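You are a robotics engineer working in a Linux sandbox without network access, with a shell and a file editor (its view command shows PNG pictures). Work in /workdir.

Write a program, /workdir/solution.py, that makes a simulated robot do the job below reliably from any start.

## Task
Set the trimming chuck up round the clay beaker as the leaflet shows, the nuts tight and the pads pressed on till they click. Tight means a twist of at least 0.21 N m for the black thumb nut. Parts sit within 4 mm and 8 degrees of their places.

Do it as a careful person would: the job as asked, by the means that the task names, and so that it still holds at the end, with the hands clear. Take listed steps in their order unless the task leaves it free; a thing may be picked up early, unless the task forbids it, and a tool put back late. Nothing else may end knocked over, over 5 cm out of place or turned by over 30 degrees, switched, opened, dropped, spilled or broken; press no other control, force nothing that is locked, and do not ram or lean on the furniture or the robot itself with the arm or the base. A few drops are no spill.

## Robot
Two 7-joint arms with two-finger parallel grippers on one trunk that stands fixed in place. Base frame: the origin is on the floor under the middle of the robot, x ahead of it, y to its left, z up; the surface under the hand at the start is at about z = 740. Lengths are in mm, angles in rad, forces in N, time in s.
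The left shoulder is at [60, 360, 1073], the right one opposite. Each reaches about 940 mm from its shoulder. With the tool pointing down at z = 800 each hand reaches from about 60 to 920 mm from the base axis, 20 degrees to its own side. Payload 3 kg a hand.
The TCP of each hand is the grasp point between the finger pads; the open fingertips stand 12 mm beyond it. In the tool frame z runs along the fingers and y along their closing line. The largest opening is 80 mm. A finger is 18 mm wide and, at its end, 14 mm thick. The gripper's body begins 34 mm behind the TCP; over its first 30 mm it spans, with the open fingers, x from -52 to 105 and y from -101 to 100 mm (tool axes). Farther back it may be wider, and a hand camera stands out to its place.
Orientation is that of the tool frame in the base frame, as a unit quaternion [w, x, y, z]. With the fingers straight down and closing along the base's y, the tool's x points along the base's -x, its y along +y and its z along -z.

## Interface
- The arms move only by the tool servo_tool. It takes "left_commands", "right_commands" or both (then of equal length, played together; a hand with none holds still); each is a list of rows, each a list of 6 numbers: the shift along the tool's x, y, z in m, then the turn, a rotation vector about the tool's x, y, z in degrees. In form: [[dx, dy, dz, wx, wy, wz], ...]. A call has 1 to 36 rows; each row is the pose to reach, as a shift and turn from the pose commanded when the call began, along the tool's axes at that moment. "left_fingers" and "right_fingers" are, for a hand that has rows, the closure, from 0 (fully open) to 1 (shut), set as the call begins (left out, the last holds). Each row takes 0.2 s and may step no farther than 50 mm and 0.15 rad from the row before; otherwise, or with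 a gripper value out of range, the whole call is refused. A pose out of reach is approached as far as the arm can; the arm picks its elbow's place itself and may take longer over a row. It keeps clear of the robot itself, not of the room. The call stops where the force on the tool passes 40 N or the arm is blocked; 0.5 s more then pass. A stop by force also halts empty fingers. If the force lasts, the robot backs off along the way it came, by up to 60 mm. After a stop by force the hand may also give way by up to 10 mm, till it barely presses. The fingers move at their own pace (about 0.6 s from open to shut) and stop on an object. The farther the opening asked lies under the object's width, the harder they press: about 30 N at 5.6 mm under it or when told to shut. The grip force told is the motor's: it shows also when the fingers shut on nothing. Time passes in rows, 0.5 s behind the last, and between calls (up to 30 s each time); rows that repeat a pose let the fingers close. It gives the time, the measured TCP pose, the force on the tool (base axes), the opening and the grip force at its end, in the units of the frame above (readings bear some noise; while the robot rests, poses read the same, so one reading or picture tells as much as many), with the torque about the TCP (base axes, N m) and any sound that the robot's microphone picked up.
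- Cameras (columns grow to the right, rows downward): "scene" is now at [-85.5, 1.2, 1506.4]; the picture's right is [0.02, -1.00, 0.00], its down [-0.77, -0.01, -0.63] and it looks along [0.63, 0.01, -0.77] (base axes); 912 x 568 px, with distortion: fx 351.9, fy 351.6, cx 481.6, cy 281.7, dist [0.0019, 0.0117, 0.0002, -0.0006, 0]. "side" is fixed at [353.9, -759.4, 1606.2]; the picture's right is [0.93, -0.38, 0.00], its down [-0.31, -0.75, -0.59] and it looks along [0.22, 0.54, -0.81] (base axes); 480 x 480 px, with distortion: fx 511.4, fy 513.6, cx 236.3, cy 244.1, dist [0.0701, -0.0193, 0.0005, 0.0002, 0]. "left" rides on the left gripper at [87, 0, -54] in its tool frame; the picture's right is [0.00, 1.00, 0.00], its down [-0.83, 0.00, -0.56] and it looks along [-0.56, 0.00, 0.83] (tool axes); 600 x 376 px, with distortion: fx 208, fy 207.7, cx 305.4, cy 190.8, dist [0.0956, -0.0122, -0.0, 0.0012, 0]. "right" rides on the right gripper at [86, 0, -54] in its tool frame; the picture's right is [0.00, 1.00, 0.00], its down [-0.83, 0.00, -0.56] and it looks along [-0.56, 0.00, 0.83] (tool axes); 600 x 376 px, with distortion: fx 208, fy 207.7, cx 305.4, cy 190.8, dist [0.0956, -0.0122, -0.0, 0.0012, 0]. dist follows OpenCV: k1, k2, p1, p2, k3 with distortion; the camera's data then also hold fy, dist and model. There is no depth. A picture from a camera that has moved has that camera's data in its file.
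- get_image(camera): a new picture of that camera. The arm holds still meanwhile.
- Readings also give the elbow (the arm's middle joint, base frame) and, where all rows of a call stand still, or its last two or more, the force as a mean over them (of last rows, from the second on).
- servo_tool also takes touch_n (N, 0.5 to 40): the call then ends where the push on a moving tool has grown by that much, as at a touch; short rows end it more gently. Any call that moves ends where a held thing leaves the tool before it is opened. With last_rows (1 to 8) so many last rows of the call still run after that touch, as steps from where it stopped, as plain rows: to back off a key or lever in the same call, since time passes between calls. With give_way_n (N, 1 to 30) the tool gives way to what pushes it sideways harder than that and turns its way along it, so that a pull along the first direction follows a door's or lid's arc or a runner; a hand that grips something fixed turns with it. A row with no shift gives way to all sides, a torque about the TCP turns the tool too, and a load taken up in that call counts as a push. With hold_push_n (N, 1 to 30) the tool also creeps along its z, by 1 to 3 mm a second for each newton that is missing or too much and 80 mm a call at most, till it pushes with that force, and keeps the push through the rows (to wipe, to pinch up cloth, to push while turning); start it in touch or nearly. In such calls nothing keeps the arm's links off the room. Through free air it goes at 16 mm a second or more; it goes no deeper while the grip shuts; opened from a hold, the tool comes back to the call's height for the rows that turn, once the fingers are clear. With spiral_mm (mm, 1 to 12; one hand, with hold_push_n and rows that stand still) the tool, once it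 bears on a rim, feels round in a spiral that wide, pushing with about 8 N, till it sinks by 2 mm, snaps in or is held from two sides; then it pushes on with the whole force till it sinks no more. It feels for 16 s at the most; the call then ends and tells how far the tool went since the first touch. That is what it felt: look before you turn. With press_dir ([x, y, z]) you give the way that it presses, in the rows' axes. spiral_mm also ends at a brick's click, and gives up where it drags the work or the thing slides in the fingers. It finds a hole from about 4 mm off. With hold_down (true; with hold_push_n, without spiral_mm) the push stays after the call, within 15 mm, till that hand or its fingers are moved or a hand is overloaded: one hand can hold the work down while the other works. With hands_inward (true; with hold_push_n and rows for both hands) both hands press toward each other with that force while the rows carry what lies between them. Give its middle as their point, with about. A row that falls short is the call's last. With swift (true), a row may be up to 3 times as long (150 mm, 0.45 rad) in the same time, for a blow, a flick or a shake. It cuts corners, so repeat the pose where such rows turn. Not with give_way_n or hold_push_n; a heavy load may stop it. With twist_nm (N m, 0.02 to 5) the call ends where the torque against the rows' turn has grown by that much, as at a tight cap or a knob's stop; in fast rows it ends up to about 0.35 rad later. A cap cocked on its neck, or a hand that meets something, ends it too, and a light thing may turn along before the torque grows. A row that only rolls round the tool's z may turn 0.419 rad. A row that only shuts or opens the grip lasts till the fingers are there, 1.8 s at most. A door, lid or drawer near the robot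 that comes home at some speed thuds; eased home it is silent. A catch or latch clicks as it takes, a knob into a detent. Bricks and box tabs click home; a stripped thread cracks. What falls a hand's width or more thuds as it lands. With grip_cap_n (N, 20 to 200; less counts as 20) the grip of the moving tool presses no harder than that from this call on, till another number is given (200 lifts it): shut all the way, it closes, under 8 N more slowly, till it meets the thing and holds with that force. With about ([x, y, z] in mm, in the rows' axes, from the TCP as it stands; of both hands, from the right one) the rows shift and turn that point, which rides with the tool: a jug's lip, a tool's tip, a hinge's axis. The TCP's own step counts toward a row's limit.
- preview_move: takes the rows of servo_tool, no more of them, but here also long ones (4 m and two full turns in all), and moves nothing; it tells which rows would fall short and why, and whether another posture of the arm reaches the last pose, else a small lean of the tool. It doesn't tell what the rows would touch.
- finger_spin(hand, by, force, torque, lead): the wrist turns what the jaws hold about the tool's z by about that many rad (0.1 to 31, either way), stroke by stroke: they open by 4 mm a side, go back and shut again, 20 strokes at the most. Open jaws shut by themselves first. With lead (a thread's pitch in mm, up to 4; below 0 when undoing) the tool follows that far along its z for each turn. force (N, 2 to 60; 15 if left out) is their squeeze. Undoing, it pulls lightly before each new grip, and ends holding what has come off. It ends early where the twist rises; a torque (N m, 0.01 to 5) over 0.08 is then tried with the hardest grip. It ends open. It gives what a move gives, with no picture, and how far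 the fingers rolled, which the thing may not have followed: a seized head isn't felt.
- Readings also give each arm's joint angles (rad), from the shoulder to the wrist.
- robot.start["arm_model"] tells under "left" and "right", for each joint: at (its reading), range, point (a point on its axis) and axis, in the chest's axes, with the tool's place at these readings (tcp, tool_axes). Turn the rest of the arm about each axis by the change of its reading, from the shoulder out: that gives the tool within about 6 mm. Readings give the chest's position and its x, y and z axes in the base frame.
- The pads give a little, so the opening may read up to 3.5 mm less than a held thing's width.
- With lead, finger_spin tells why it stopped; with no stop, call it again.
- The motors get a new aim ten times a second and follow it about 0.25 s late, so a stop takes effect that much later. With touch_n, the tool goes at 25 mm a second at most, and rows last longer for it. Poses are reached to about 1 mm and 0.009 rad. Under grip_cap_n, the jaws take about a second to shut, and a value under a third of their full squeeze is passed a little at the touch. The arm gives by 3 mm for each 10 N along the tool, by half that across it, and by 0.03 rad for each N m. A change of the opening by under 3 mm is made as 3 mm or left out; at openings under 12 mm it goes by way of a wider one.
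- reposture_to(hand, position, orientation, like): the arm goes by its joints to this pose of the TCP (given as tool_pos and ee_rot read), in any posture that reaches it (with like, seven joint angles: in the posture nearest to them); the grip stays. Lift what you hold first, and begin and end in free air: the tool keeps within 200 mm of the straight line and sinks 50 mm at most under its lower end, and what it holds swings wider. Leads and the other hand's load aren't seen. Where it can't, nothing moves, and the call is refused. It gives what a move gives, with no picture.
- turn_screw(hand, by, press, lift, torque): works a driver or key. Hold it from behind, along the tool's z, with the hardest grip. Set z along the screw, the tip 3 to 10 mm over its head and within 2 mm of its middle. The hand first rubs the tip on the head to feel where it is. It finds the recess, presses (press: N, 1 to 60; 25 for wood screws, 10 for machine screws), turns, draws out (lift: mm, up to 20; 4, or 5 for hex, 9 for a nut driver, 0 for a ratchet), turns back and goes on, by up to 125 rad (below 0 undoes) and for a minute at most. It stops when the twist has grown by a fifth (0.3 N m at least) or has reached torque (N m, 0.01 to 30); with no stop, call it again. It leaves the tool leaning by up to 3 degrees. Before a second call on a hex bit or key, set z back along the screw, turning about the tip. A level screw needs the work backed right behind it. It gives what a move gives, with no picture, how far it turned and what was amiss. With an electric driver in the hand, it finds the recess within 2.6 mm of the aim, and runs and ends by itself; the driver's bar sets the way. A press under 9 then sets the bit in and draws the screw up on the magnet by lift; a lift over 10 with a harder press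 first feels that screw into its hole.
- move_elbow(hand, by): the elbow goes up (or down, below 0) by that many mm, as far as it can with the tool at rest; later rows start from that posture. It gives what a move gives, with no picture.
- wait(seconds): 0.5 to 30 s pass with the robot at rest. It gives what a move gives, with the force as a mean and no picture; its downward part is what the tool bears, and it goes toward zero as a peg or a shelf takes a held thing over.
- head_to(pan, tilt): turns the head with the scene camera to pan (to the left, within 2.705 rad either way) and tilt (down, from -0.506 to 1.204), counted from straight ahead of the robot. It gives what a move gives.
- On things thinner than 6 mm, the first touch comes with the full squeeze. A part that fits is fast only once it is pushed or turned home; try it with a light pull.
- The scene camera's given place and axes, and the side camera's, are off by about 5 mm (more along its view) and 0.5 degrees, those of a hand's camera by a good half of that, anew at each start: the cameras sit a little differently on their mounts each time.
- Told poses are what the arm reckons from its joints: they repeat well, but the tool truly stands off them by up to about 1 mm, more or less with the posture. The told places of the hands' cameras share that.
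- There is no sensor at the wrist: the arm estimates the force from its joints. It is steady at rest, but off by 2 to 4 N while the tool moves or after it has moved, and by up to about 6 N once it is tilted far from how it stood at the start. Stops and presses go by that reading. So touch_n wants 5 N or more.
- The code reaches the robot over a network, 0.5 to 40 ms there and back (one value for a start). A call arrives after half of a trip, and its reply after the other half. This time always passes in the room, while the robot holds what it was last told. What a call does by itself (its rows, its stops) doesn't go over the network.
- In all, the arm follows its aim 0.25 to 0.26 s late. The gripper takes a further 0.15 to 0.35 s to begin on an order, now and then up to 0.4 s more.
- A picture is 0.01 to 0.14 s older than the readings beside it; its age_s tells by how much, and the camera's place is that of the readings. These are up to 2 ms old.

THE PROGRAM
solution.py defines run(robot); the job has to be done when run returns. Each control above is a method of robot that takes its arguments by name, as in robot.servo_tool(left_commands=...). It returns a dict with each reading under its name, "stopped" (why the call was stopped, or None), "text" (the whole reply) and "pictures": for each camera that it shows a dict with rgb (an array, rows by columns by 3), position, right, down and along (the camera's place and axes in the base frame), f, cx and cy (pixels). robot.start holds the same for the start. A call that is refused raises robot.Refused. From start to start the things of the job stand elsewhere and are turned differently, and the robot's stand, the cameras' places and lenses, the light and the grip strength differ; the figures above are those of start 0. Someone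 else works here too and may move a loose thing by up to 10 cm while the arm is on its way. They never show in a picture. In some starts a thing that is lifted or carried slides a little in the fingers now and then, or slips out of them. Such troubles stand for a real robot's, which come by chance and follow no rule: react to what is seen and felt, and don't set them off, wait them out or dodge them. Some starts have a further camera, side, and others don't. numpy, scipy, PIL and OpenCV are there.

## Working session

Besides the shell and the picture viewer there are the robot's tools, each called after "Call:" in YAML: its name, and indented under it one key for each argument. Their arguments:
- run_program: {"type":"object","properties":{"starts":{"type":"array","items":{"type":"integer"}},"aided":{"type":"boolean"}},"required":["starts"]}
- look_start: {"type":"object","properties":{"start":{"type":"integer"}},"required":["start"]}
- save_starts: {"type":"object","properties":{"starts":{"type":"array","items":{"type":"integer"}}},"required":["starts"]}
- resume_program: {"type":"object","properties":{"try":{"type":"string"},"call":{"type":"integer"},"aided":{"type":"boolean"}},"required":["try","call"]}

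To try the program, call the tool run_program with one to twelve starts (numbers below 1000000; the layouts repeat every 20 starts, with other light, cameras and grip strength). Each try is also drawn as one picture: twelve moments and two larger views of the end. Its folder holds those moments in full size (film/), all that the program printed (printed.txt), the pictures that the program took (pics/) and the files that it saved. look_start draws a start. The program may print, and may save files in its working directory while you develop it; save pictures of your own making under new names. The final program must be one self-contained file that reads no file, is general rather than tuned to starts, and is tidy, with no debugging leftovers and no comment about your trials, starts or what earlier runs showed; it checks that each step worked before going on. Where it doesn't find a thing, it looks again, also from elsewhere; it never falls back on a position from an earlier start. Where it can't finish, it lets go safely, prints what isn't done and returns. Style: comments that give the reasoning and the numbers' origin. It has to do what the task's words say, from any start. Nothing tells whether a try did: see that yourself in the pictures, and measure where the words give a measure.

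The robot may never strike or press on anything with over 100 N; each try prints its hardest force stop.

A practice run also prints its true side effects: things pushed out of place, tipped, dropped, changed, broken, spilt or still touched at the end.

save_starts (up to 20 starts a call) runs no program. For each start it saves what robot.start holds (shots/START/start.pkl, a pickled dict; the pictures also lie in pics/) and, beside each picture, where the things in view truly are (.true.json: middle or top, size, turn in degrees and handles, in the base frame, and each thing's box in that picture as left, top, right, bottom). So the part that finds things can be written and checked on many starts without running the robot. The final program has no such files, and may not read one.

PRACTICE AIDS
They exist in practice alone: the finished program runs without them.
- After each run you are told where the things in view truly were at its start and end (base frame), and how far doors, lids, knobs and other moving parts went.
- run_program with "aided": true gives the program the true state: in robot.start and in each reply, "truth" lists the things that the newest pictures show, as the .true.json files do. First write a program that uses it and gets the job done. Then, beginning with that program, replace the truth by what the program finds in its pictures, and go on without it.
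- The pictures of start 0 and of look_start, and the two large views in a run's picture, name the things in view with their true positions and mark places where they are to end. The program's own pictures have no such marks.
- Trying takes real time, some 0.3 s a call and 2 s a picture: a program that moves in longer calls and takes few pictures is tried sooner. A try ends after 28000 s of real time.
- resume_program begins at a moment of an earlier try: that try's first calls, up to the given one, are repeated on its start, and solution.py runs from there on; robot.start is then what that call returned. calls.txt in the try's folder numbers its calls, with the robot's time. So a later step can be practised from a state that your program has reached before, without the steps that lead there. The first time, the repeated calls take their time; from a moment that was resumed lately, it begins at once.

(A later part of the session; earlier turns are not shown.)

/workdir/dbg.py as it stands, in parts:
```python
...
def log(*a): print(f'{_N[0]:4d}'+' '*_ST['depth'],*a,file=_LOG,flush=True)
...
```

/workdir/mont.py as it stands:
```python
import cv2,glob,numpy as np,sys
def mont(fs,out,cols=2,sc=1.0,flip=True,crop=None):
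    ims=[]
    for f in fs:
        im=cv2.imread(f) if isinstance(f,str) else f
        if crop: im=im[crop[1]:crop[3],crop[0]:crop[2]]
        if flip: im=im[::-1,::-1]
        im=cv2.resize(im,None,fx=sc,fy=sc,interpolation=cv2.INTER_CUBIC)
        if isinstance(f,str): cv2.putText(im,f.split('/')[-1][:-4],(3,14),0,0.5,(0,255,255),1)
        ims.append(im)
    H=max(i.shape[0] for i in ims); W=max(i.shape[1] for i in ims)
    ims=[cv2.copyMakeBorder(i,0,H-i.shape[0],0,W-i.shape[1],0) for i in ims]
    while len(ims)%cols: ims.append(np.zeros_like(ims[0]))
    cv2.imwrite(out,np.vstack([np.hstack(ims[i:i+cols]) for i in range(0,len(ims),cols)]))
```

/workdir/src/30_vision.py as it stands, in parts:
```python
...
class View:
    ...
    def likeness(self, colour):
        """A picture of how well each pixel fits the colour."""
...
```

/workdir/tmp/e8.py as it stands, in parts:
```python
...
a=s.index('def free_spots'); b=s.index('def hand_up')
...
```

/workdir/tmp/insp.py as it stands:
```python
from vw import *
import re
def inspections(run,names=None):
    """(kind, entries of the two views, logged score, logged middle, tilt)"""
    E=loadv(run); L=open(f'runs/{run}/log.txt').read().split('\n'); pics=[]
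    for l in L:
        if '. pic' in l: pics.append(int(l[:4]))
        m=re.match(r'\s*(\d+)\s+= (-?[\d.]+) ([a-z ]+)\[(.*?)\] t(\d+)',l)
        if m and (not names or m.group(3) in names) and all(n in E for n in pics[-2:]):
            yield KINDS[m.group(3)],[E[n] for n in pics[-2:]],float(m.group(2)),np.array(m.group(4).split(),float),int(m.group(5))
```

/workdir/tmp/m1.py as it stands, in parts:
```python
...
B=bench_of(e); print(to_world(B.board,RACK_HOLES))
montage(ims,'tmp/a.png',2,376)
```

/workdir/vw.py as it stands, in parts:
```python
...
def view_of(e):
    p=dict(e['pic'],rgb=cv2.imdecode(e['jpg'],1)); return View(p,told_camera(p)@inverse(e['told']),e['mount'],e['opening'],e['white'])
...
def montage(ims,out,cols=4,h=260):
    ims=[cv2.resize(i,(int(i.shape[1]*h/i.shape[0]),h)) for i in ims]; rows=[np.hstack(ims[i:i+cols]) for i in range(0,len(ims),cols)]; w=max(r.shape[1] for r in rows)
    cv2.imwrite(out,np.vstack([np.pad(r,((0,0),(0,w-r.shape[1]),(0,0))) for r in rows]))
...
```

Call:
run_program:
  starts: [60,61,63,65,66,67,68,69,71,72,73,77]

```text
start 60: the program ran to its end; ended at 2295 s after 1357 calls; force stops 0; side effects: none; picture: runs/030_start60/film.png
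truly, at the start (base frame, mm): chuck plate middle [565.0, -75.0, 789.0], turned -90.0 degrees; chuck jaw middle [548.0, 126.0, 761.0], turned 54.0 degrees; nylon washer middle [580.0, -245.0, 766.0], turned -90.0 degrees; steel chuck post middle [655.0, -265.0, 787.0], turned -90.0 degrees; chuck jaw middle [571.0, 343.0, 749.0], turned -178.0 degrees; nylon washer middle [580.0, -295.0, 766.0], turned -90.0 degrees; steel chuck post middle [655.0, -320.0, 787.0], turned -90.0 degrees; chuck jaw middle [671.0, 225.0, 761.0], turned -135.0 degrees; nylon washer middle [580.0, -345.0, 766.0], turned -90.0 degrees; steel chuck post middle [655.0, -375.0, 787.0], turned -90.0 degrees; cork mat middle [435.0, 105.0, 758.0], turned -90.0 degrees; wooden centring cone middle [401.0, 200.0, 771.0], turned 47.0 degrees; upturned clay beaker middle [429.0, 346.0, 768.0], turned -174.0 degrees; brass trimming spinner middle [406.0, 37.0, 762.0], turned 111.0 degrees; black thumb nut middle [534.0, -256.0, 760.0], turned 126.0 degrees; rubber pad middle [417.0, -108.0, 765.0], turned 118.0 degrees
truly, at the end (base frame, mm): chuck plate middle [565.0, -76.0, 789.0], turned -90.0 degrees; chuck jaw middle [637.0, -76.0, 791.0], turned -1.0 degrees; nylon washer middle [659.0, -76.0, 802.0], turned -91.0 degrees; steel chuck post middle [545.0, -112.0, 817.0], turned -122.0 degrees; chuck jaw middle [530.0, -13.0, 791.0], turned 120.0 degrees; nylon washer middle [519.0, 6.0, 802.0], turned -134.0 degrees; steel chuck post middle [545.0, -38.0, 817.0], turned -93.0 degrees; chuck jaw middle [530.0, -137.0, 791.0], turned -120.0 degrees; nylon washer middle [518.0, -157.0, 802.0], turned -60.0 degrees; steel chuck post middle [608.0, -75.0, 817.0], turned -91.0 degrees;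 cork mat middle [566.0, -75.0, 788.0], turned -55.0 degrees; wooden centring cone middle [566.0, -75.0, 813.0], turned 48.0 degrees; upturned clay beaker middle [421.0, 340.0, 769.0], turned -2.0 degrees; brass trimming spinner middle [406.0, 37.0, 762.0], turned 111.0 degrees; black thumb nut middle [659.0, -76.0, 812.0], turned 98.0 degrees; rubber pad middle [545.0, -38.0, 849.0], turned 111.0 degrees
Trying again: the cork mat slipped out of the fingers.
Trying again: the fingers did not get round the beaker.
Trying again: the fingers did not get round the beaker.
Trying again: the fingers did not get round the beaker.
Trying again: the fingers did not get round the beaker.
Not finished: no beaker is to be found. Fitted so far: {'cork mat': 1, 'cone': 1, 'jaw': 3, 'washer': 3, 'thumb nut': 3, 'post': 3, 'pad': 3}.
calls [1357, 219] cpu 234

start 61: the program ran to its end; ended at 1958 s after 1128 calls; force stops 0; side effects: none; picture: runs/030_start61/film.png
truly, at the start (base frame, mm): chuck plate middle [715.0, 25.0, 789.0], turned -90.0 degrees; chuck jaw middle [808.0, 222.0, 761.0], turned 66.0 degrees; nylon washer middle [730.0, -145.0, 766.0], turned -90.0 degrees; steel chuck post middle [805.0, -165.0, 787.0], turned -90.0 degrees; chuck jaw middle [676.0, 270.0, 761.0], turned 44.0 degrees; nylon washer middle [730.0, -195.0, 766.0], turned -90.0 degrees; steel chuck post middle [805.0, -220.0, 787.0], turned -90.0 degrees; chuck jaw middle [730.0, 403.0, 759.0], turned 32.0 degrees; nylon washer middle [730.0, -245.0, 766.0], turned -90.0 degrees; steel chuck post middle [805.0, -275.0, 787.0], turned -90.0 degrees; cork mat middle [585.0, 205.0, 758.0], turned -90.0 degrees; wooden centring cone middle [543.0, 307.0, 771.0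], turned -45.0 degrees; upturned clay beaker middle [633.0, 386.0, 796.0], turned -32.0 degrees; brass trimming spinner middle [567.0, 91.0, 762.0], turned 8.0 degrees; black thumb nut middle [655.0, -145.0, 760.0], turned 90.0 degrees; rubber pad middle [569.0, -91.0, 765.0], turned -167.0 degrees
truly, at the end (base frame, mm): chuck plate middle [713.0, 25.0, 789.0], turned -91.0 degrees; chuck jaw middle [679.0, 88.0, 791.0], turned 119.0 degrees; nylon washer middle [665.0, -56.0, 802.0], turned -15.0 degrees; steel chuck post middle [692.0, -10.0, 817.0], turned -91.0 degrees; chuck jaw middle [785.0, 24.0, 791.0], turned -2.0 degrees; nylon washer middle [807.0, 24.0, 802.0], turned -47.0 degrees; steel chuck post middle [756.0, 25.0, 817.0], turned -91.0 degrees; chuck jaw middle [677.0, -35.0, 791.0], turned -121.0 degrees; nylon washer middle [668.0, 108.0, 802.0], turned -150.0 degrees; steel chuck post middle [694.0, 63.0, 817.0], turned -93.0 degrees; cork mat middle [714.0, 25.0, 788.0], turned -96.0 degrees; wooden centring cone middle [714.0, 25.0, 813.0], turned -48.0 degrees; upturned clay beaker middle [715.0, 25.0, 838.0], turned -29.0 degrees; brass trimming spinner middle [716.0, 25.0, 886.0], turned 7.0 degrees; black thumb nut middle [807.0, 24.0, 812.0], turned 90.0 degrees; rubber pad middle [756.0, 25.0, 849.0], turned -167.0 degrees
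Trying again: the jaw is not plainly in its place.
The chuck is set up.
calls [1128, 141] cpu 223

start 63: the program ran to its end; ended at 2081 s after 1286 calls; force stops 0; side effects: none; picture: runs/030_start63/film.png
truly, at the start (base frame, mm): chuck plate middle [665.0, 25.0, 789.0], turned -90.0 degrees; chuck jaw middle [791.0, 237.0, 761.0], turned 84.0 degrees; nylon washer middle [680.0, -145.0, 766.0], turned -90.0 degrees; steel chuck post middle [755.0, -165.0, 787.0], turned -90.0 degrees; chuck jaw middle [737.0, 274.0, 761.0], turned 97.0 degrees; nylon washer middle [680.0, -195.0, 766.0], turned -90.0 degrees; steel chuck post middle [755.0, -220.0, 787.0], turned -90.0 degrees; chuck jaw middle [665.0, 428.0, 749.0], turned -2.0 degrees; nylon washer middle [680.0, -245.0, 766.0], turned -90.0 degrees; steel chuck post middle [755.0, -275.0, 787.0], turned -90.0 degrees; cork mat middle [474.0, 215.0, 755.0], turned 0.0 degrees; wooden centring cone middle [516.0, 302.0, 771.0], turned 123.0 degrees; upturned clay beaker middle [504.0, 380.0, 796.0], turned 177.0 degrees; brass trimming spinner middle [520.0, 110.0, 762.0], turned -90.0 degrees; black thumb nut middle [515.0, 53.0, 760.0], turned 3.0 degrees; rubber pad middle [506.0, -103.0, 765.0], turned 14.0 degrees
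truly, at the end (base frame, mm): chuck plate middle [665.0, 24.0, 789.0], turned -90.0 degrees; chuck jaw middle [630.0, 87.0, 791.0], turned 120.0 degrees; nylon washer middle [618.0, -57.0, 802.0], turned -91.0 degrees; steel chuck post middle [709.0, 24.0, 817.0], turned -60.0 degrees; chuck jaw middle [737.0, 23.0, 791.0], turned 0.0 degrees; nylon washer middle [759.0, 23.0, 802.0], turned -60.0 degrees; steel chuck post middle [644.0, -13.0, 817.0], turned -91.0 degrees; chuck jaw middle [629.0, -38.0, 791.0], turned -120.0 degrees; nylon washer middle [619.0, 106.0, 802.0], turned 0.0 degrees; steel chuck post middle [644.0, 62.0, 817.0], turned -90.0 degrees; cork mat middle [665.0, 25.0, 788.0], turned -59.0 degrees; wooden centring cone middle [666.0, 24.0, 813.0], turned 121.0 degrees; upturned clay beaker middle [666.0, 24.0, 838.0], turned 152.0 degrees; brass trimming spinner middle [667.0, 24.0, 886.0], turned -91.0 degrees; black thumb nut middle [759.0, 24.0, 812.0], turned -31.0 degrees; rubber pad middle [644.0, -13.0, 849.0], turned 15.0 degrees
Trying again: the jaw slipped out of the fingers.
Trying again: the jaw slipped out of the fingers.
The chuck is set up.
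calls [1286, 160] cpu 158

start 65: the program ran to its end; ended at 1919 s after 1096 calls; force stops 0; side effects: none; picture: runs/030_start65/film.png
truly, at the start (base frame, mm): chuck plate middle [515.0, -25.0, 789.0], turned -90.0 degrees; chuck jaw middle [586.0, 152.0, 761.0], turned 10.0 degrees; nylon washer middle [530.0, -195.0, 766.0], turned -90.0 degrees; steel chuck post middle [605.0, -215.0, 787.0], turned -90.0 degrees; chuck jaw middle [624.0, 231.0, 761.0], turned 103.0 degrees; nylon washer middle [530.0, -245.0, 766.0], turned -90.0 degrees; steel chuck post middle [605.0, -270.0, 787.0], turned -90.0 degrees; chuck jaw middle [538.0, 395.0, 749.0], turned 3.0 degrees; nylon washer middle [530.0, -295.0, 766.0], turned -90.0 degrees; steel chuck post middle [605.0, -325.0, 787.0], turned -90.0 degrees; cork mat middle [385.0, 155.0, 758.0], turned -90.0 degrees; wooden centring cone middle [616.0, 328.0, 771.0], turned -168.0 degrees; upturned clay beaker middle [416.0, 396.0, 784.0], turned 43.0 degrees; brass trimming spinner middle [370.0, 60.0, 762.0], turned -90.0 degrees; black thumb nut middle [422.0, -174.0, 760.0], turned 90.0 degrees; rubber pad middle [469.0, -175.0, 765.0], turned -138.0 degrees
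truly, at the end (base frame, mm): chuck plate middle [515.0, -25.0, 789.0], turned -91.0 degrees; chuck jaw middle [587.0, -26.0, 791.0], turned -1.0 degrees; nylon washer middle [469.0, 58.0, 802.0], turned -91.0 degrees; steel chuck post middle [558.0, -26.0, 817.0], turned -91.0 degrees; chuck jaw middle [479.0, -85.0, 791.0], turned -120.0 degrees; nylon washer middle [467.0, -105.0, 802.0], turned -47.0 degrees; steel chuck post middle [495.0, 13.0, 817.0], turned -89.0 degrees; chuck jaw middle [481.0, 38.0, 791.0], turned 119.0 degrees; nylon washer middle [609.0, -26.0, 802.0], turned -91.0 degrees; steel chuck post middle [494.0, -60.0, 817.0], turned -117.0 degrees; cork mat middle [515.0, -25.0, 788.0], turned -91.0 degrees; wooden centring cone middle [516.0, -24.0, 813.0], turned -167.0 degrees; upturned clay beaker middle [516.0, -24.0, 838.0], turned 39.0 degrees; brass trimming spinner middle [515.0, -25.0, 886.0], turned -92.0 degrees; black thumb nut middle [467.0, -105.0, 812.0], turned 68.0 degrees; rubber pad middle [494.0, -60.0, 849.0], turned -138.0 degrees
The chuck is set up.
calls [1096, 133] cpu 153

start 66: the program ran to its end; ended at 2148 s after 1283 calls; force stops 0; side effects: none; picture: runs/030_start66/film.png
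truly, at the start (base frame, mm): chuck plate middle [715.0, -25.0, 789.0], turned -90.0 degrees; chuck jaw middle [802.0, 147.0, 761.0], turned -159.0 degrees; nylon washer middle [730.0, -195.0, 766.0], turned -90.0 degrees; steel chuck post middle [805.0, -215.0, 787.0], turned -90.0 degrees; chuck jaw middle [711.0, 260.0, 761.0], turned -170.0 degrees; nylon washer middle [730.0, -245.0, 766.0], turned -90.0 degrees; steel chuck post middle [805.0, -270.0, 787.0], turned -90.0 degrees; chuck jaw middle [781.0, 313.0, 761.0], turned 171.0 degrees; nylon washer middle [730.0, -295.0, 766.0], turned -90.0 degrees; steel chuck post middle [805.0, -325.0, 787.0], turned -90.0 degrees; cork mat middle [610.0, 186.0, 758.0], turned 101.0 degrees; wooden centring cone middle [563.0, 336.0, 771.0], turned -97.0 degrees; upturned clay beaker middle [658.0, 382.0, 784.0], turned -107.0 degrees; brass trimming spinner middle [570.0, 60.0, 762.0], turned -90.0 degrees; black thumb nut middle [557.0, -125.0, 760.0], turned 56.0 degrees; rubber pad middle [564.0, -29.0, 765.0], turned 180.0 degrees
truly, at the end (base frame, mm): chuck plate middle [715.0, -25.0, 789.0], turned -90.0 degrees; chuck jaw middle [679.0, 38.0, 791.0], turned 120.0 degrees; nylon washer middle [669.0, 57.0, 802.0], turned -150.0 degrees; steel chuck post middle [694.0, -61.0, 817.0], turned -89.0 degrees; chuck jaw middle [786.0, -26.0, 791.0], turned -1.0 degrees; nylon washer middle [809.0, -25.0, 802.0], turned -61.0 degrees; steel chuck post middle [757.0, -25.0, 817.0], turned -91.0 degrees; chuck jaw middle [679.0, -86.0, 791.0], turned -120.0 degrees; nylon washer middle [667.0, -106.0, 802.0], turned -46.0 degrees; steel chuck post middle [693.0, 13.0, 817.0], turned -92.0 degrees; cork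 mat middle [716.0, -25.0, 788.0], turned 85.0 degrees; wooden centring cone middle [715.0, -25.0, 813.0], turned -38.0 degrees; upturned clay beaker middle [715.0, -26.0, 838.0], turned -125.0 degrees; brass trimming spinner middle [715.0, -25.0, 886.0], turned -90.0 degrees; black thumb nut middle [667.0, -106.0, 812.0], turned 52.0 degrees; rubber pad middle [757.0, -25.0, 849.0], turned -180.0 degrees
Trying again: the thumb nut slipped out of the fingers.
Trying again: the beaker is not where it was.
The chuck is set up.
calls [1283, 162] cpu 230

start 67: the program ran to its end; ended at 2098 s after 1277 calls; force stops 0; side effects: none; picture: runs/030_start67/film.png
truly, at the start (base frame, mm): chuck plate middle [715.0, -75.0, 789.0], turned -90.0 degrees; chuck jaw middle [837.0, 130.0, 761.0], turned 120.0 degrees; nylon washer middle [730.0, -245.0, 766.0], turned -90.0 degrees; steel chuck post middle [805.0, -265.0, 787.0], turned -90.0 degrees; chuck jaw middle [687.0, 340.0, 749.0], turned -174.0 degrees; nylon washer middle [730.0, -295.0, 766.0], turned -90.0 degrees; steel chuck post middle [805.0, -320.0, 787.0], turned -90.0 degrees; chuck jaw middle [554.0, 280.0, 761.0], turned -9.0 degrees; nylon washer middle [730.0, -345.0, 766.0], turned -90.0 degrees; steel chuck post middle [805.0, -375.0, 787.0], turned -90.0 degrees; cork mat middle [585.0, 105.0, 758.0], turned -90.0 degrees; wooden centring cone middle [658.0, 151.0, 771.0], turned 111.0 degrees; upturned clay beaker middle [809.0, 363.0, 769.0], turned 3.0 degrees; brass trimming spinner middle [570.0, 10.0, 762.0], turned -90.0 degrees; black thumb nut middle [619.0, -236.0, 760.0], turned 90.0 degrees; rubber pad middle [640.0, -284.0, 765.0], turned -114.0 degrees
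truly, at the end (base frame, mm): chuck plate middle [713.0, -75.0, 789.0], turned -91.0 degrees; chuck jaw middle [678.0, -12.0, 791.0], turned 119.0 degrees; nylon washer middle [665.0, -155.0, 802.0], turned -49.0 degrees; steel chuck post middle [692.0, -111.0, 817.0], turned -15.0 degrees; chuck jaw middle [677.0, -136.0, 791.0], turned -121.0 degrees; nylon washer middle [667.0, 8.0, 802.0], turned -121.0 degrees; steel chuck post middle [756.0, -75.0, 817.0], turned -74.0 degrees; chuck jaw middle [785.0, -76.0, 791.0], turned -1.0 degrees; nylon washer middle [807.0, -77.0, 802.0], turned -76.0 degrees; steel chuck post middle [692.0, -37.0, 817.0], turned -75.0 degrees; cork mat middle [714.0, -74.0, 788.0], turned -77.0 degrees; wooden centring cone middle [713.0, -75.0, 813.0], turned 110.0 degrees; upturned clay beaker middle [713.0, -75.0, 838.0], turned -176.0 degrees; brass trimming spinner middle [713.0, -74.0, 886.0], turned -90.0 degrees; black thumb nut middle [665.0, -155.0, 812.0], turned 54.0 degrees; rubber pad middle [692.0, -111.0, 849.0], turned -121.0 degrees
The chuck is set up.
calls [1277, 137] cpu 156

start 68: the program ran to its end; ended at 1922 s after 1159 calls; force stops 1, the hardest at 40 N; side effects: none; picture: runs/030_start68/film.png
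truly, at the start (base frame, mm): chuck plate middle [615.0, 75.0, 789.0], turned -90.0 degrees; chuck jaw middle [741.0, 439.0, 761.0], turned -153.0 degrees; nylon washer middle [630.0, -95.0, 766.0], turned -90.0 degrees; steel chuck post middle [705.0, -115.0, 787.0], turned -90.0 degrees; chuck jaw middle [442.0, 360.0, 761.0], turned -18.0 degrees; nylon washer middle [630.0, -145.0, 766.0], turned -90.0 degrees; steel chuck post middle [705.0, -170.0, 787.0], turned -90.0 degrees; chuck jaw middle [640.0, 445.0, 761.0], turned -64.0 degrees; nylon washer middle [630.0, -195.0, 766.0], turned -90.0 degrees; steel chuck post middle [705.0, -225.0, 787.0], turned -90.0 degrees; cork mat middle [713.0, 256.0, 758.0], turned -163.0 degrees; wooden centring cone middle [557.0, 305.0, 771.0], turned 79.0 degrees; upturned clay beaker middle [473.0, 520.0, 769.0], turned -1.0 degrees; brass trimming spinner middle [470.0, 160.0, 762.0], turned -90.0 degrees; black thumb nut middle [534.0, -116.0, 760.0], turned 58.0 degrees; rubber pad middle [481.0, -124.0, 765.0], turned -107.0 degrees
truly, at the end (base frame, mm): chuck plate middle [614.0, 76.0, 789.0], turned -91.0 degrees; chuck jaw middle [579.0, 140.0, 791.0], turned 119.0 degrees; nylon washer middle [708.0, 75.0, 802.0], turned -88.0 degrees; steel chuck post middle [593.0, 39.0, 817.0], turned -90.0 degrees; chuck jaw middle [578.0, 14.0, 791.0], turned -121.0 degrees; nylon washer middle [568.0, 158.0, 802.0], turned -152.0 degrees; steel chuck post middle [594.0, 114.0, 817.0], turned -91.0 degrees; chuck jaw middle [686.0, 75.0, 791.0], turned 0.0 degrees; nylon washer middle [566.0, -4.0, 802.0], turned -61.0 degrees; steel chuck post middle [657.0, 75.0, 817.0], turned -105.0 degrees; cork mat middle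 [615.0, 76.0, 788.0], turned -165.0 degrees; wooden centring cone middle [614.0, 77.0, 813.0], turned 83.0 degrees; upturned clay beaker middle [615.0, 77.0, 838.0], turned -163.0 degrees; brass trimming spinner middle [616.0, 76.0, 886.0], turned -92.0 degrees; black thumb nut middle [708.0, 75.0, 812.0], turned 30.0 degrees; rubber pad middle [594.0, 114.0, 849.0], turned -107.0 degrees
The chuck is set up.
calls [1159, 134] cpu 148

start 69: the program ran to its end; ended at 1904 s after 1077 calls; force stops 0; side effects: none; picture: runs/030_start69/film.png
truly, at the start (base frame, mm): chuck plate middle [515.0, 25.0, 789.0], turned -90.0 degrees; chuck jaw middle [484.0, 226.0, 761.0], turned -9.0 degrees; nylon washer middle [530.0, -145.0, 766.0], turned -90.0 degrees; steel chuck post middle [605.0, -165.0, 787.0], turned -90.0 degrees; chuck jaw middle [603.0, 273.0, 761.0], turned 27.0 degrees; nylon washer middle [530.0, -195.0, 766.0], turned -90.0 degrees; steel chuck post middle [605.0, -220.0, 787.0], turned -90.0 degrees; chuck jaw middle [464.0, 392.0, 761.0], turned -165.0 degrees; nylon washer middle [530.0, -245.0, 766.0], turned -90.0 degrees; steel chuck post middle [605.0, -275.0, 787.0], turned -90.0 degrees; cork mat middle [328.0, 183.0, 756.0], turned -141.0 degrees; wooden centring cone middle [544.0, 418.0, 759.0], turned -172.0 degrees; upturned clay beaker middle [340.0, 300.0, 796.0], turned 59.0 degrees; brass trimming spinner middle [365.0, -24.0, 762.0], turned 171.0 degrees; black thumb nut middle [455.0, -145.0, 760.0], turned 90.0 degrees; rubber pad middle [380.0, -145.0, 765.0], turned 90.0 degrees
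truly, at the end (base frame, mm): chuck plate middle [515.0, 26.0, 789.0], turned -91.0 degrees; chuck jaw middle [480.0, 87.0, 791.0], turned 119.0 degrees; nylon washer middle [469.0, 108.0, 802.0], turned -121.0 degrees; steel chuck post middle [558.0, 26.0, 817.0], turned -91.0 degrees; chuck jaw middle [587.0, 25.0, 791.0], turned -1.0 degrees; nylon washer middle [467.0, -55.0, 802.0], turned -91.0 degrees; steel chuck post middle [494.0, 62.0, 817.0], turned -106.0 degrees; chuck jaw middle [479.0, -36.0, 791.0], turned -120.0 degrees; nylon washer middle [609.0, 25.0, 802.0], turned -91.0 degrees; steel chuck post middle [494.0, -11.0, 817.0], turned -77.0 degrees; cork mat middle [516.0, 27.0, 788.0], turned 179.0 degrees; wooden centring cone middle [516.0, 26.0, 813.0], turned -178.0 degrees; upturned clay beaker middle [516.0, 26.0, 838.0], turned 14.0 degrees; brass trimming spinner middle [516.0, 25.0, 886.0], turned 171.0 degrees; black thumb nut middle [609.0, 25.0, 812.0], turned 71.0 degrees; rubber pad middle [493.0, -11.0, 849.0], turned 91.0 degrees
The chuck is set up.
calls [1077, 140] cpu 146

start 71: the program ran to its end; ended at 1825 s after 1116 calls; force stops 0; side effects: none; picture: runs/030_start71/film.png
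truly, at the start (base frame, mm): chuck plate middle [615.0, 75.0, 789.0], turned -90.0 degrees; chuck jaw middle [663.0, 255.0, 761.0], turned 180.0 degrees; nylon washer middle [630.0, -95.0, 766.0], turned -90.0 degrees; steel chuck post middle [705.0, -115.0, 787.0], turned -90.0 degrees; chuck jaw middle [636.0, 476.0, 749.0], turned -165.0 degrees; nylon washer middle [630.0, -145.0, 766.0], turned -90.0 degrees; steel chuck post middle [705.0, -170.0, 787.0], turned -90.0 degrees; chuck jaw middle [688.0, 356.0, 761.0], turned -150.0 degrees; nylon washer middle [630.0, -195.0, 766.0], turned -90.0 degrees; steel chuck post middle [705.0, -225.0, 787.0], turned -90.0 degrees; cork mat middle [476.0, 244.0, 758.0], turned -163.0 degrees; wooden centring cone middle [562.0, 341.0, 771.0], turned -103.0 degrees; upturned clay beaker middle [489.0, 478.0, 784.0], turned 175.0 degrees; brass trimming spinner middle [470.0, 160.0, 762.0], turned -90.0 degrees; black thumb nut middle [529.0, -93.0, 760.0], turned 11.0 degrees; rubber pad middle [725.0, -77.0, 765.0], turned 148.0 degrees
truly, at the end (base frame, mm): chuck plate middle [616.0, 75.0, 789.0], turned -91.0 degrees; chuck jaw middle [579.0, 14.0, 791.0], turned -121.0 degrees; nylon washer middle [710.0, 73.0, 802.0], turned -91.0 degrees; steel chuck post middle [594.0, 38.0, 817.0], turned -90.0 degrees; chuck jaw middle [582.0, 138.0, 791.0], turned 119.0 degrees; nylon washer middle [571.0, 158.0, 802.0], turned -95.0 degrees; steel chuck post middle [659.0, 74.0, 817.0], turned -90.0 degrees; chuck jaw middle [688.0, 73.0, 791.0], turned -1.0 degrees; nylon washer middle [568.0, -5.0, 802.0], turned -61.0 degrees; steel chuck post middle [596.0, 113.0, 817.0], turned -91.0 degrees; cork mat middle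 [617.0, 75.0, 788.0], turned -147.0 degrees; wooden centring cone middle [617.0, 75.0, 813.0], turned -110.0 degrees; upturned clay beaker middle [617.0, 75.0, 838.0], turned -154.0 degrees; brass trimming spinner middle [617.0, 74.0, 886.0], turned -92.0 degrees; black thumb nut middle [710.0, 73.0, 812.0], turned -16.0 degrees; rubber pad middle [594.0, 38.0, 849.0], turned 144.0 degrees
The chuck is set up.
calls [1116, 133] cpu 128

start 72: the program ran to its end; ended at 1785 s after 1032 calls; force stops 0; side effects: none; picture: runs/030_start72/film.png
truly, at the start (base frame, mm): chuck plate middle [515.0, -25.0, 789.0], turned -90.0 degrees; chuck jaw middle [524.0, 138.0, 761.0], turned 179.0 degrees; nylon washer middle [530.0, -195.0, 766.0], turned -90.0 degrees; steel chuck post middle [605.0, -215.0, 787.0], turned -90.0 degrees; chuck jaw middle [436.0, 383.0, 755.0], turned -106.0 degrees; nylon washer middle [530.0, -245.0, 766.0], turned -90.0 degrees; steel chuck post middle [605.0, -270.0, 787.0], turned -90.0 degrees; chuck jaw middle [580.0, 266.0, 761.0], turned 157.0 degrees; nylon washer middle [530.0, -295.0, 766.0], turned -90.0 degrees; steel chuck post middle [605.0, -325.0, 787.0], turned -90.0 degrees; cork mat middle [350.0, 99.0, 758.0], turned -84.0 degrees; wooden centring cone middle [533.0, 365.0, 765.0], turned -77.0 degrees; upturned clay beaker middle [466.0, 256.0, 796.0], turned -137.0 degrees; brass trimming spinner middle [356.0, 22.0, 762.0], turned -23.0 degrees; black thumb nut middle [473.0, -197.0, 760.0], turned -176.0 degrees; rubber pad middle [366.0, -151.0, 765.0], turned 64.0 degrees
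truly, at the end (base frame, mm): chuck plate middle [515.0, -26.0, 789.0], turned -90.0 degrees; chuck jaw middle [479.0, 36.0, 791.0], turned 119.0 degrees; nylon washer middle [469.0, 56.0, 802.0], turned -122.0 degrees; steel chuck post middle [494.0, 11.0, 817.0], turned -91.0 degrees; chuck jaw middle [587.0, -26.0, 791.0], turned 0.0 degrees; nylon washer middle [466.0, -107.0, 802.0], turned -91.0 degrees; steel chuck post middle [494.0, -63.0, 817.0], turned -61.0 degrees; chuck jaw middle [479.0, -87.0, 791.0], turned -121.0 degrees; nylon washer middle [608.0, -26.0, 802.0], turned -91.0 degrees; steel chuck post middle [558.0, -25.0, 817.0], turned -89.0 degrees; cork mat middle [514.0, -25.0, 788.0], turned -131.0 degrees; wooden centring cone middle [515.0, -26.0, 813.0], turned -79.0 degrees; upturned clay beaker middle [515.0, -26.0, 838.0], turned 173.0 degrees; brass trimming spinner middle [516.0, -25.0, 886.0], turned -25.0 degrees; black thumb nut middle [468.0, 56.0, 812.0], turned 151.0 degrees; rubber pad middle [494.0, 11.0, 849.0], turned 61.0 degrees
The chuck is set up.
calls [1032, 137] cpu 142

start 73: the program ran to its end; ended at 1928 s after 1196 calls; force stops 0; side effects: none; picture: runs/030_start73/film.png
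truly, at the start (base frame, mm): chuck plate middle [615.0, -75.0, 789.0], turned -90.0 degrees; chuck jaw middle [760.0, 113.0, 760.0], turned 109.0 degrees; nylon washer middle [630.0, -245.0, 766.0], turned -90.0 degrees; steel chuck post middle [705.0, -265.0, 787.0], turned -90.0 degrees; chuck jaw middle [662.0, 175.0, 761.0], turned -180.0 degrees; nylon washer middle [630.0, -295.0, 766.0], turned -90.0 degrees; steel chuck post middle [705.0, -320.0, 787.0], turned -90.0 degrees; chuck jaw middle [655.0, 274.0, 761.0], turned -42.0 degrees; nylon washer middle [630.0, -345.0, 766.0], turned -90.0 degrees; steel chuck post middle [705.0, -375.0, 787.0], turned -90.0 degrees; cork mat middle [428.0, -172.0, 756.0], turned 180.0 degrees; wooden centring cone middle [455.0, 213.0, 771.0], turned -95.0 degrees; upturned clay beaker middle [524.0, 380.0, 768.0], turned 178.0 degrees; brass trimming spinner middle [462.0, 35.0, 762.0], turned 156.0 degrees; black thumb nut middle [555.0, -245.0, 760.0], turned 90.0 degrees; rubber pad middle [512.0, -242.0, 765.0], turned 118.0 degrees
truly, at the end (base frame, mm): chuck plate middle [616.0, -75.0, 789.0], turned -91.0 degrees; chuck jaw middle [579.0, -136.0, 791.0], turned -121.0 degrees; nylon washer middle [567.0, -156.0, 802.0], turned -16.0 degrees; steel chuck post middle [595.0, -38.0, 817.0], turned -91.0 degrees; chuck jaw middle [581.0, -12.0, 791.0], turned 119.0 degrees; nylon washer middle [709.0, -77.0, 802.0], turned -91.0 degrees; steel chuck post middle [594.0, -111.0, 817.0], turned -76.0 degrees; chuck jaw middle [687.0, -77.0, 791.0], turned -1.0 degrees; nylon washer middle [570.0, 7.0, 802.0], turned -151.0 degrees; steel chuck post middle [658.0, -76.0, 817.0], turned -92.0 degrees; cork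 mat middle [616.0, -76.0, 788.0], turned -142.0 degrees; wooden centring cone middle [616.0, -76.0, 813.0], turned -90.0 degrees; upturned clay beaker middle [616.0, -75.0, 838.0], turned 89.0 degrees; brass trimming spinner middle [616.0, -74.0, 886.0], turned 158.0 degrees; black thumb nut middle [570.0, 7.0, 812.0], turned 67.0 degrees; rubber pad middle [595.0, -38.0, 849.0], turned 117.0 degrees
The chuck is set up.
calls [1196, 135] cpu 113

start 77: the program ran to its end; ended at 1986 s after 1179 calls; force stops 0; side effects: none; picture: runs/030_start77/film.png
truly, at the start (base frame, mm): chuck plate middle [715.0, -25.0, 789.0], turned -90.0 degrees; chuck jaw middle [530.0, 164.0, 760.0], turned -50.0 degrees; nylon washer middle [730.0, -195.0, 766.0], turned -90.0 degrees; steel chuck post middle [805.0, -215.0, 787.0], turned -90.0 degrees; chuck jaw middle [762.0, 225.0, 761.0], turned -180.0 degrees; nylon washer middle [730.0, -245.0, 766.0], turned -90.0 degrees; steel chuck post middle [805.0, -270.0, 787.0], turned -90.0 degrees; chuck jaw middle [741.0, 365.0, 756.0], turned -155.0 degrees; nylon washer middle [730.0, -295.0, 766.0], turned -90.0 degrees; steel chuck post middle [805.0, -325.0, 787.0], turned -90.0 degrees; cork mat middle [530.0, -64.0, 756.0], turned -121.0 degrees; wooden centring cone middle [646.0, 386.0, 759.0], turned 170.0 degrees; upturned clay beaker middle [669.0, 258.0, 796.0], turned -2.0 degrees; brass trimming spinner middle [570.0, 60.0, 762.0], turned -90.0 degrees; black thumb nut middle [626.0, -187.0, 760.0], turned -156.0 degrees; rubber pad middle [580.0, -195.0, 765.0], turned 90.0 degrees
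truly, at the end (base frame, mm): chuck plate middle [715.0, -25.0, 789.0], turned -91.0 degrees; chuck jaw middle [787.0, -26.0, 791.0], turned -1.0 degrees; nylon washer middle [666.0, -105.0, 802.0], turned -91.0 degrees; steel chuck post middle [693.0, -61.0, 817.0], turned -93.0 degrees; chuck jaw middle [678.0, -86.0, 791.0], turned -121.0 degrees; nylon washer middle [809.0, -27.0, 802.0], turned -68.0 degrees; steel chuck post middle [758.0, -25.0, 817.0], turned -92.0 degrees; chuck jaw middle [680.0, 38.0, 791.0], turned 119.0 degrees; nylon washer middle [670.0, 57.0, 802.0], turned -177.0 degrees; steel chuck post middle [693.0, 13.0, 817.0], turned -94.0 degrees; cork mat middle [715.0, -25.0, 788.0], turned -52.0 degrees; upturned clay beaker middle [716.0, -25.0, 838.0], turned -1.0 degrees; brass trimming spinner middle [716.0, -25.0, 886.0], turned -91.0 degrees; black thumb nut middle [666.0, -105.0, 812.0], turned -178.0 degrees; rubber pad middle [693.0, 13.0, 849.0], turned 90.0 degrees; black thumb nut middle [809.0, -27.0, 812.0], turned 100.0 degrees
Trying again: the cone slipped out of the fingers.
The chuck is set up.
calls [1179, 148] cpu 168
```

```bash
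cd /workdir; cat > lg <<'E'
#!/bin/sh
# lg RUN FROM TO [all]
awk -v a=$2 -v b=$3 '{n=substr($0,1,4)+0} n>=a && n<=b' runs/$1/log.txt | cut -c1-${W:-190} | if [ -n "$4" ]; then grep -v "\. pic"; else grep -v " \. servo\| \. move_\|\. pic\| chuck \| hold "; fi
E
chmod +x lg; grep -n "move_toward beaker" runs/030_start60/log.txt | head -2; n=$(grep "move_toward beaker" runs/030_start60/log.txt | head -1 | cut -c1-4); sh lg 030_start60 $n $((n+14)) all; sh lg 030_start60 $((n+15)) 1400 | head -40; grep "grip_cap_n': 20," runs/030_*/log.txt | cut -c1-130
```

```text
1327:1037 > move_toward beaker@[566.7 -76.2 794.7]
1358:1059 > move_toward beaker@[566.7 -76.2 794.7]
1037   . servo r 2 t1767 [ 544.5 -111.9  899.5] F [-1.1 -0.8 -0.1] Tz-0.28 w0.0 y-239.90  
1037   = True
1037  > press_pad pad[ 544.5 -112.4  850.7] t1
1037   = True
1037 > move_toward beaker@[566.7 -76.2 794.7]
1037  > take left beaker at [428.1 355.8 767.4] cost 8.9 lean 61 b 30 open 69.58294834785696 to [566.7 -76.2 794.7]
1038   . servo r 16 t1771 [ 380.4 -581.5 1048.3] F [-0.8 -0.1 -0.1] Tz-0.15 w0.0 y0.12  
1039   . servo l 18 t1776 [423.  414.3 906.2] F [-0.4  0.5 -0.3] Tz-0.40 w70.2 y-269.65 {'left_fingers': 0.13} 
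1040   . servo l 2 t1776 [424.1 394.4 890.6] F [-0.4  1.   0.6] Tz-0.15 w70.2 y-264.47 {'left_fingers': 0.13} 
1041   . servo l 6 t1780 [424.3 395.1 820.1] F [-0.4  1.9  0.3] Tz-0.22 w70.2 y-264.46 {'touch_n': 15} 
1042   . servo l 2 t1781 [424.3 395.  820.2] F [-0.4  1.8  0.3] Tz-0.22 w70.2 y-264.46  
1043   last look 0.41 beaker[428.4 355.8 767.4] t91
1044   . servo l 2 t1782 [424.2 395.1 814.8] F [0.2 2.  0.5] Tz-0.15 w70.2 y-264.38  
1045   . servo l 10 t1784 [425.5 393.9 767.4] F [-0.1  0.2  1.1] Tz-0.27 w70.2 y-264.61 {'touch_n': 9} 
1046   . servo l 2 t1785 [424.5 394.3 765.9] F [ 0.4 -0.1  0.7] Tz-0.31 w70.2 y-264.43  
1047   . servo l 1 t1787 [424.5 395.4 766.6] F [-1.2  3.1  1.1] Tz-0.08 w34.8 y-264.20 {'grip_cap_n': 20, 'left_fingers': 1.0} ['stopped in row 1 (left hand): the held thing left the tool; t
1048   . servo l 1 t1788 [424.5 395.3 766.6] F [-1.4  1.6 -0.1] Tz-0.11 w69.9 y-264.20 {'left_fingers': 0.13} 
1049   . servo l 9 t1791 [424.3 395.2 820.3] F [0.  0.3 0.2] Tz-0.20 w69.9 y-264.24  
1049   !! Mishap('the fingers did not get round the beaker')
1049  !! Mishap('the fingers did not get round the beaker')
1050 . servo l 4 t1792 [424.5 395.2 840.2] F [-1.3  1.2 -0.4] Tz-0.18 w69.9 y-264.20  
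1050 > take_stock
1050  > inspect beaker[428.4 355.8 767.4] t91
1051   . servo l 3 t1794 [424.4 395.7 900.2] F [-0.4  1.6  0.8] Tz-0.18 w69.9 y-264.24  
1059   = 0.41 beaker[421.  351.1 784. ] t0
1059  = True
1059 > move_toward beaker@[566.7 -76.2 794.7]
1059  > take left beaker at [421.  351.1 784. ] cost 3.2 lean 15 b 15 open 69.5931845085889 to [566.7 -76.2 794.7]
1063   last look 0.31 beaker[421.2 351.2 784. ] t0
1069   !! Mishap('the fingers did not get round the beaker')
1069  !! Mishap('the fingers did not get round the beaker')
1070 > take_stock
1070  > inspect beaker[421.2 351.2 784. ] t0
1076   = 0.36 beaker[422.4 352.2 784. ] t0
1076  = True
1076 > move_toward beaker@[566.7 -76.2 794.7]
1076  > take left beaker at [422.4 352.2 784. ] cost 3.2 lean 15 b 15 open 69.54534685925694 to [566.7 -76.2 794.7]
1080   last look 0.29 beaker[422.1 352.5 784. ] t0
1086   !! Mishap('the fingers did not get round the beaker')
1086  !! Mishap('the fingers did not get round the beaker')
1087 > take_stock
1087  > inspect beaker[422.1 352.5 784. ] t0
1094   = 0.30 beaker[419.7 345.5 784. ] t0
1094  = True
1094 > move_toward beaker@[566.7 -76.2 794.7]
1094  > take left beaker at [419.7 345.5 784. ] cost 3.2 lean 10 b 10 open 69.59269878694755 to [566.7 -76.2 794.7]
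1098   last look 0.26 beaker[419.4 345.4 784. ] t0
1098   > inspect beaker[419.7 345.5 784. ] t0
1105    = 0.30 beaker[422.2 345.3 784. ] t0
1113   !! Mishap('the fingers did not get round the beaker')
1113  !! Mishap('the fingers did not get round the beaker')
1114 > take_stock
1114  > inspect beaker[422.2 345.3 784. ] t0
1120   = 0.25 beaker[422.2 345.3 784. ] t0
1147  > inspect beaker[382.9 -80.4 780.9] t89
1153   = 0.24 beaker[382.9 -80.4 780.9] t89
1178  > inspect beaker[861.3 529.4 768.3] t89
1185   = 0.13 beaker[861.3 529.4 768.3] t89
1212  > inspect beaker[894.1 177.6 768.7] t88
1222   = 0.14 beaker[894.1 177.6 768.7] t88
1222  = True
1222 > move_toward beaker@[565.3 -75.6 794.2]
1222  > take_stock
1248   > inspect beaker[425.  343.9 770.9] t88
runs/030_start60/log.txt:1047   . servo l 1 t1787 [424.5 395.4 766.6] F [-1.2  3.1  1.1] Tz-0.08 w34.8 y-264.20 {'grip_cap_n': 20,
runs/030_start60/log.txt:1067   . servo l 1 t1828 [420.8 351.5 821.8] F [-2.4 -1.3  3.1] Tz-0.09 w0.0 y-0.11 {'grip_cap_n': 20, 'l
runs/030_start60/log.txt:1084   . servo l 1 t1860 [421.8 352.4 822.4] F [-2.5 -1.   4.4] Tz-0.21 w0.0 y-179.79 {'grip_cap_n': 20, 
runs/030_start60/log.txt:1111   . servo l 1 t1907 [422.3 345.2 821.3] F [-3.4  0.1  3.1] Tz-0.12 w0.0 y-29.81 {'grip_cap_n': 20, '
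runs/030_start61/log.txt: 212   . servo l 1 t342 [632.8 386.2 832.6] F [-0.5 -0.1  0.1] Tz-0.07 w56.2 y-164.71 {'grip_cap_n': 20, 
runs/030_start61/log.txt:1083   . servo l 1 t1889 [810.6 347.5 832.1] F [-2.  -2.1  1.3] Tz-0.18 w56.6 y-179.77 {'grip_cap_n': 20,
runs/030_start63/log.txt: 204   . servo l 1 t324 [503.7 380.6 832.3] F [0.6 0.2 0.4] Tz0.03 w55.9 y-180.46 {'grip_cap_n': 20, 'lef
runs/030_start63/log.txt:1243   . servo r 1 t2011 [ 518.9 -214.2  831.4] F [ 0.7  0.  -0.7] Tz0.06 w56.8 y-269.84 {'grip_cap_n': 2
runs/030_start65/log.txt:1052   . servo l 1 t1845 [415.7 395.7 821.3] F [0.3 1.7 1.4] Tz-0.13 w56.5 y-179.66 {'grip_cap_n': 20, 'l
runs/030_start66/log.txt:1241   . servo l 1 t2081 [718.7 444.5 820.4] F [0.9 0.2 1. ] Tz0.06 w56.2 y74.72 {'grip_cap_n': 20, 'left
runs/030_start67/log.txt:1202   . servo l 1 t1975 [806.6 402.  768.1] F [ 0.6 -1.4  2. ] Tz0.16 w56.8 y-266.65 {'grip_cap_n': 20, 
runs/030_start67/log.txt:1234   . servo r 1 t2029 [570.6 126.5 832.1] F [1.3 0.  0.9] Tz-0.08 w56.8 y-44.77 {'grip_cap_n': 20, 'ri
runs/030_start68/log.txt:1114   . servo l 1 t1842 [473.2 558.3 768.6] F [0.1 0.2 3.7] Tz-0.35 w56.4 y89.50 {'grip_cap_n': 20, 'lef
runs/030_start69/log.txt: 210   . servo r 1 t346 [339.8 300.5 832.2] F [ 0.  -1.3 -0.6] Tz-0.03 w56.1 y-120.41 {'grip_cap_n': 20, 
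runs/030_start69/log.txt:1034   . servo r 1 t1836 [370.1 306.2 832.7] F [ 1.6 -1.3 -1.1] Tz-0.03 w56.8 y-135.44 {'grip_cap_n': 20,
runs/030_start71/log.txt:1075   . servo l 1 t1762 [489.  476.8 820.7] F [ 0.7 -0.2 -0.1] Tz-0.04 w56.7 y29.94 {'grip_cap_n': 20, '
runs/030_start72/log.txt: 985   . servo l 1 t1713 [464.3 257.1 833.5] F [ 3.5  0.4 -0.6] Tz0.01 w56.6 y-15.33 {'grip_cap_n': 20, '
runs/030_start73/log.txt:1147   . servo l 1 t1849 [525.3 419.2 767.1] F [ 2.  -5.1  0.2] Tz-0.16 w56.8 y88.53 {'grip_cap_n': 20, '
runs/030_start77/log.txt:1138   . servo l 1 t1924 [669.1 258.6 831.8] F [-1.3 -1.1 -0.3] Tz0.09 w55.9 y-180.00 {'grip_cap_n': 20, 
```

```bash
cd /workdir; grep "= .* beaker" runs/030_start*/log.txt | grep -v "= beaker" | cut -c10-100 | head -30; grep -n "def draw" -A12 dev.py; cat > tmp/m2.py <<'E'
from insp import *
ims=[]
for i,(kind,es,sc,mid,t) in enumerate(inspections('030_start60',['beaker'])):
    if i>1: break
    print([e['n'] for e in es],sc,mid,t,es[0]['white'])
    for e in es:
        v=view_of(e); ims+=[v.rgb[::-1,::-1,::-1],np.repeat((255*v.likeness('grey')).astype(np.uint8)[::-1,::-1,None],3,2)]
montage(ims,'tmp/a.png',4,250)
E
./py tmp/m2.py
```

```text
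start60/log.txt:  49   = 0.44 beaker[428.1 355.8 767.4] t91
start60/log.txt:1059   = 0.41 beaker[421.  351.1 784. ] t0
start60/log.txt:1076   = 0.36 beaker[422.4 352.2 784. ] t0
start60/log.txt:1094   = 0.30 beaker[419.7 345.5 784. ] t0
start60/log.txt:1105    = 0.30 beaker[422.2 345.3 784. ] t0
start60/log.txt:1120   = 0.25 beaker[422.2 345.3 784. ] t0
start60/log.txt:1153   = 0.24 beaker[382.9 -80.4 780.9] t89
start60/log.txt:1185   = 0.13 beaker[861.3 529.4 768.3] t89
start60/log.txt:1222   = 0.14 beaker[894.1 177.6 768.7] t88
start60/log.txt:1255    = 0.32 beaker[425.  343.9 770.9] t88
start60/log.txt:1288    = 0.29 beaker[383.1 -56.4 780.7] t89
start60/log.txt:1321    = 0.13 beaker[859.9 528.7 768.7] t90
start60/log.txt:1355    = 0.24 beaker[370.6 -55.1 777.2] t90
start61/log.txt:  48   = 0.72 beaker[632.8 386.1 796. ] t0
start61/log.txt: 232    = 0.75 beaker[810.6 347.4 796. ] t0
start63/log.txt:  48   = 0.75 beaker[503.3 380.8 796. ] t0
start63/log.txt: 227    = 0.56 beaker[ 518.7 -214.2  796. ] t0
start65/log.txt:  48   = 0.76 beaker[415.9 395.9 784. ] t0
start66/log.txt:  42   = 0.74 beaker[658.  382.4 784. ] t0
start66/log.txt:1232    = 0.82 beaker[718.6 444.1 784.1] t0
start67/log.txt:  47   = 0.71 beaker[808.7 362.4 768.2] t90
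start67/log.txt:1223    = 0.79 beaker[569.7 126.  796. ] t0
start68/log.txt:  48   = 0.72 beaker[473.3 519.5 767.7] t89
start69/log.txt:  50   = 0.76 beaker[339.7 300.5 796. ] t0
start69/log.txt: 229    = 0.75 beaker[370.  306.2 796. ] t0
start71/log.txt:  48   = 0.76 beaker[488.9 477.4 784. ] t0
start72/log.txt:  48   = 0.78 beaker[465.  256.5 796. ] t0
start73/log.txt:  50   = 0.66 beaker[523.7 380.5 766.8] t89
start77/log.txt:  45   = 0.78 beaker[669.9 257.9 796. ] t0
10:def draw(view,bodies,others=(),sc=4,pad=12,gamma=0.8,box=None):
11-    uvs=[view.project(to_world(b.frame,b.shape.edges()[view.visible_edges(b,others),:3])) for b in bodies]
12-    a=np.vstack(uvs)
13-    if len(a)==0: a=view.centre[None]
14-    lo=np.maximum(a.min(0)-pad,0).astype(int); hi=np.minimum(a.max(0)+pad,view.size).astype(int)
15-    if box is not None: lo,hi=np.array(box[:2]),np.array(box[2:])
16-    im=(255*(view.rgb[lo[1]:hi[1],lo[0]:hi[0],::-1]/255)**gamma).astype(np.uint8)
17-    if sc<0: sc=-sc/max(hi-lo)
18-    im=cv2.resize(im,None,fx=sc,fy=sc,interpolation=cv2.INTER_CUBIC)
19-    for uv in uvs:
20-        for p in (uv-lo+0.5)*sc-0.5: cv2.circle(im,tuple(np.round(p*8).astype(int)),5,(0,255,0),-1,cv2.LINE_AA,3)
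21-    return im[::-1,::-1].copy()
22-class FakeRobot:
[46, 49] 0.44 [428.1 355.8 767.4] 91 [1.06 1.   0.93]
[1056, 1059] 0.41 [421.  351.1 784. ] 0 [1.06 1.   0.93]
```

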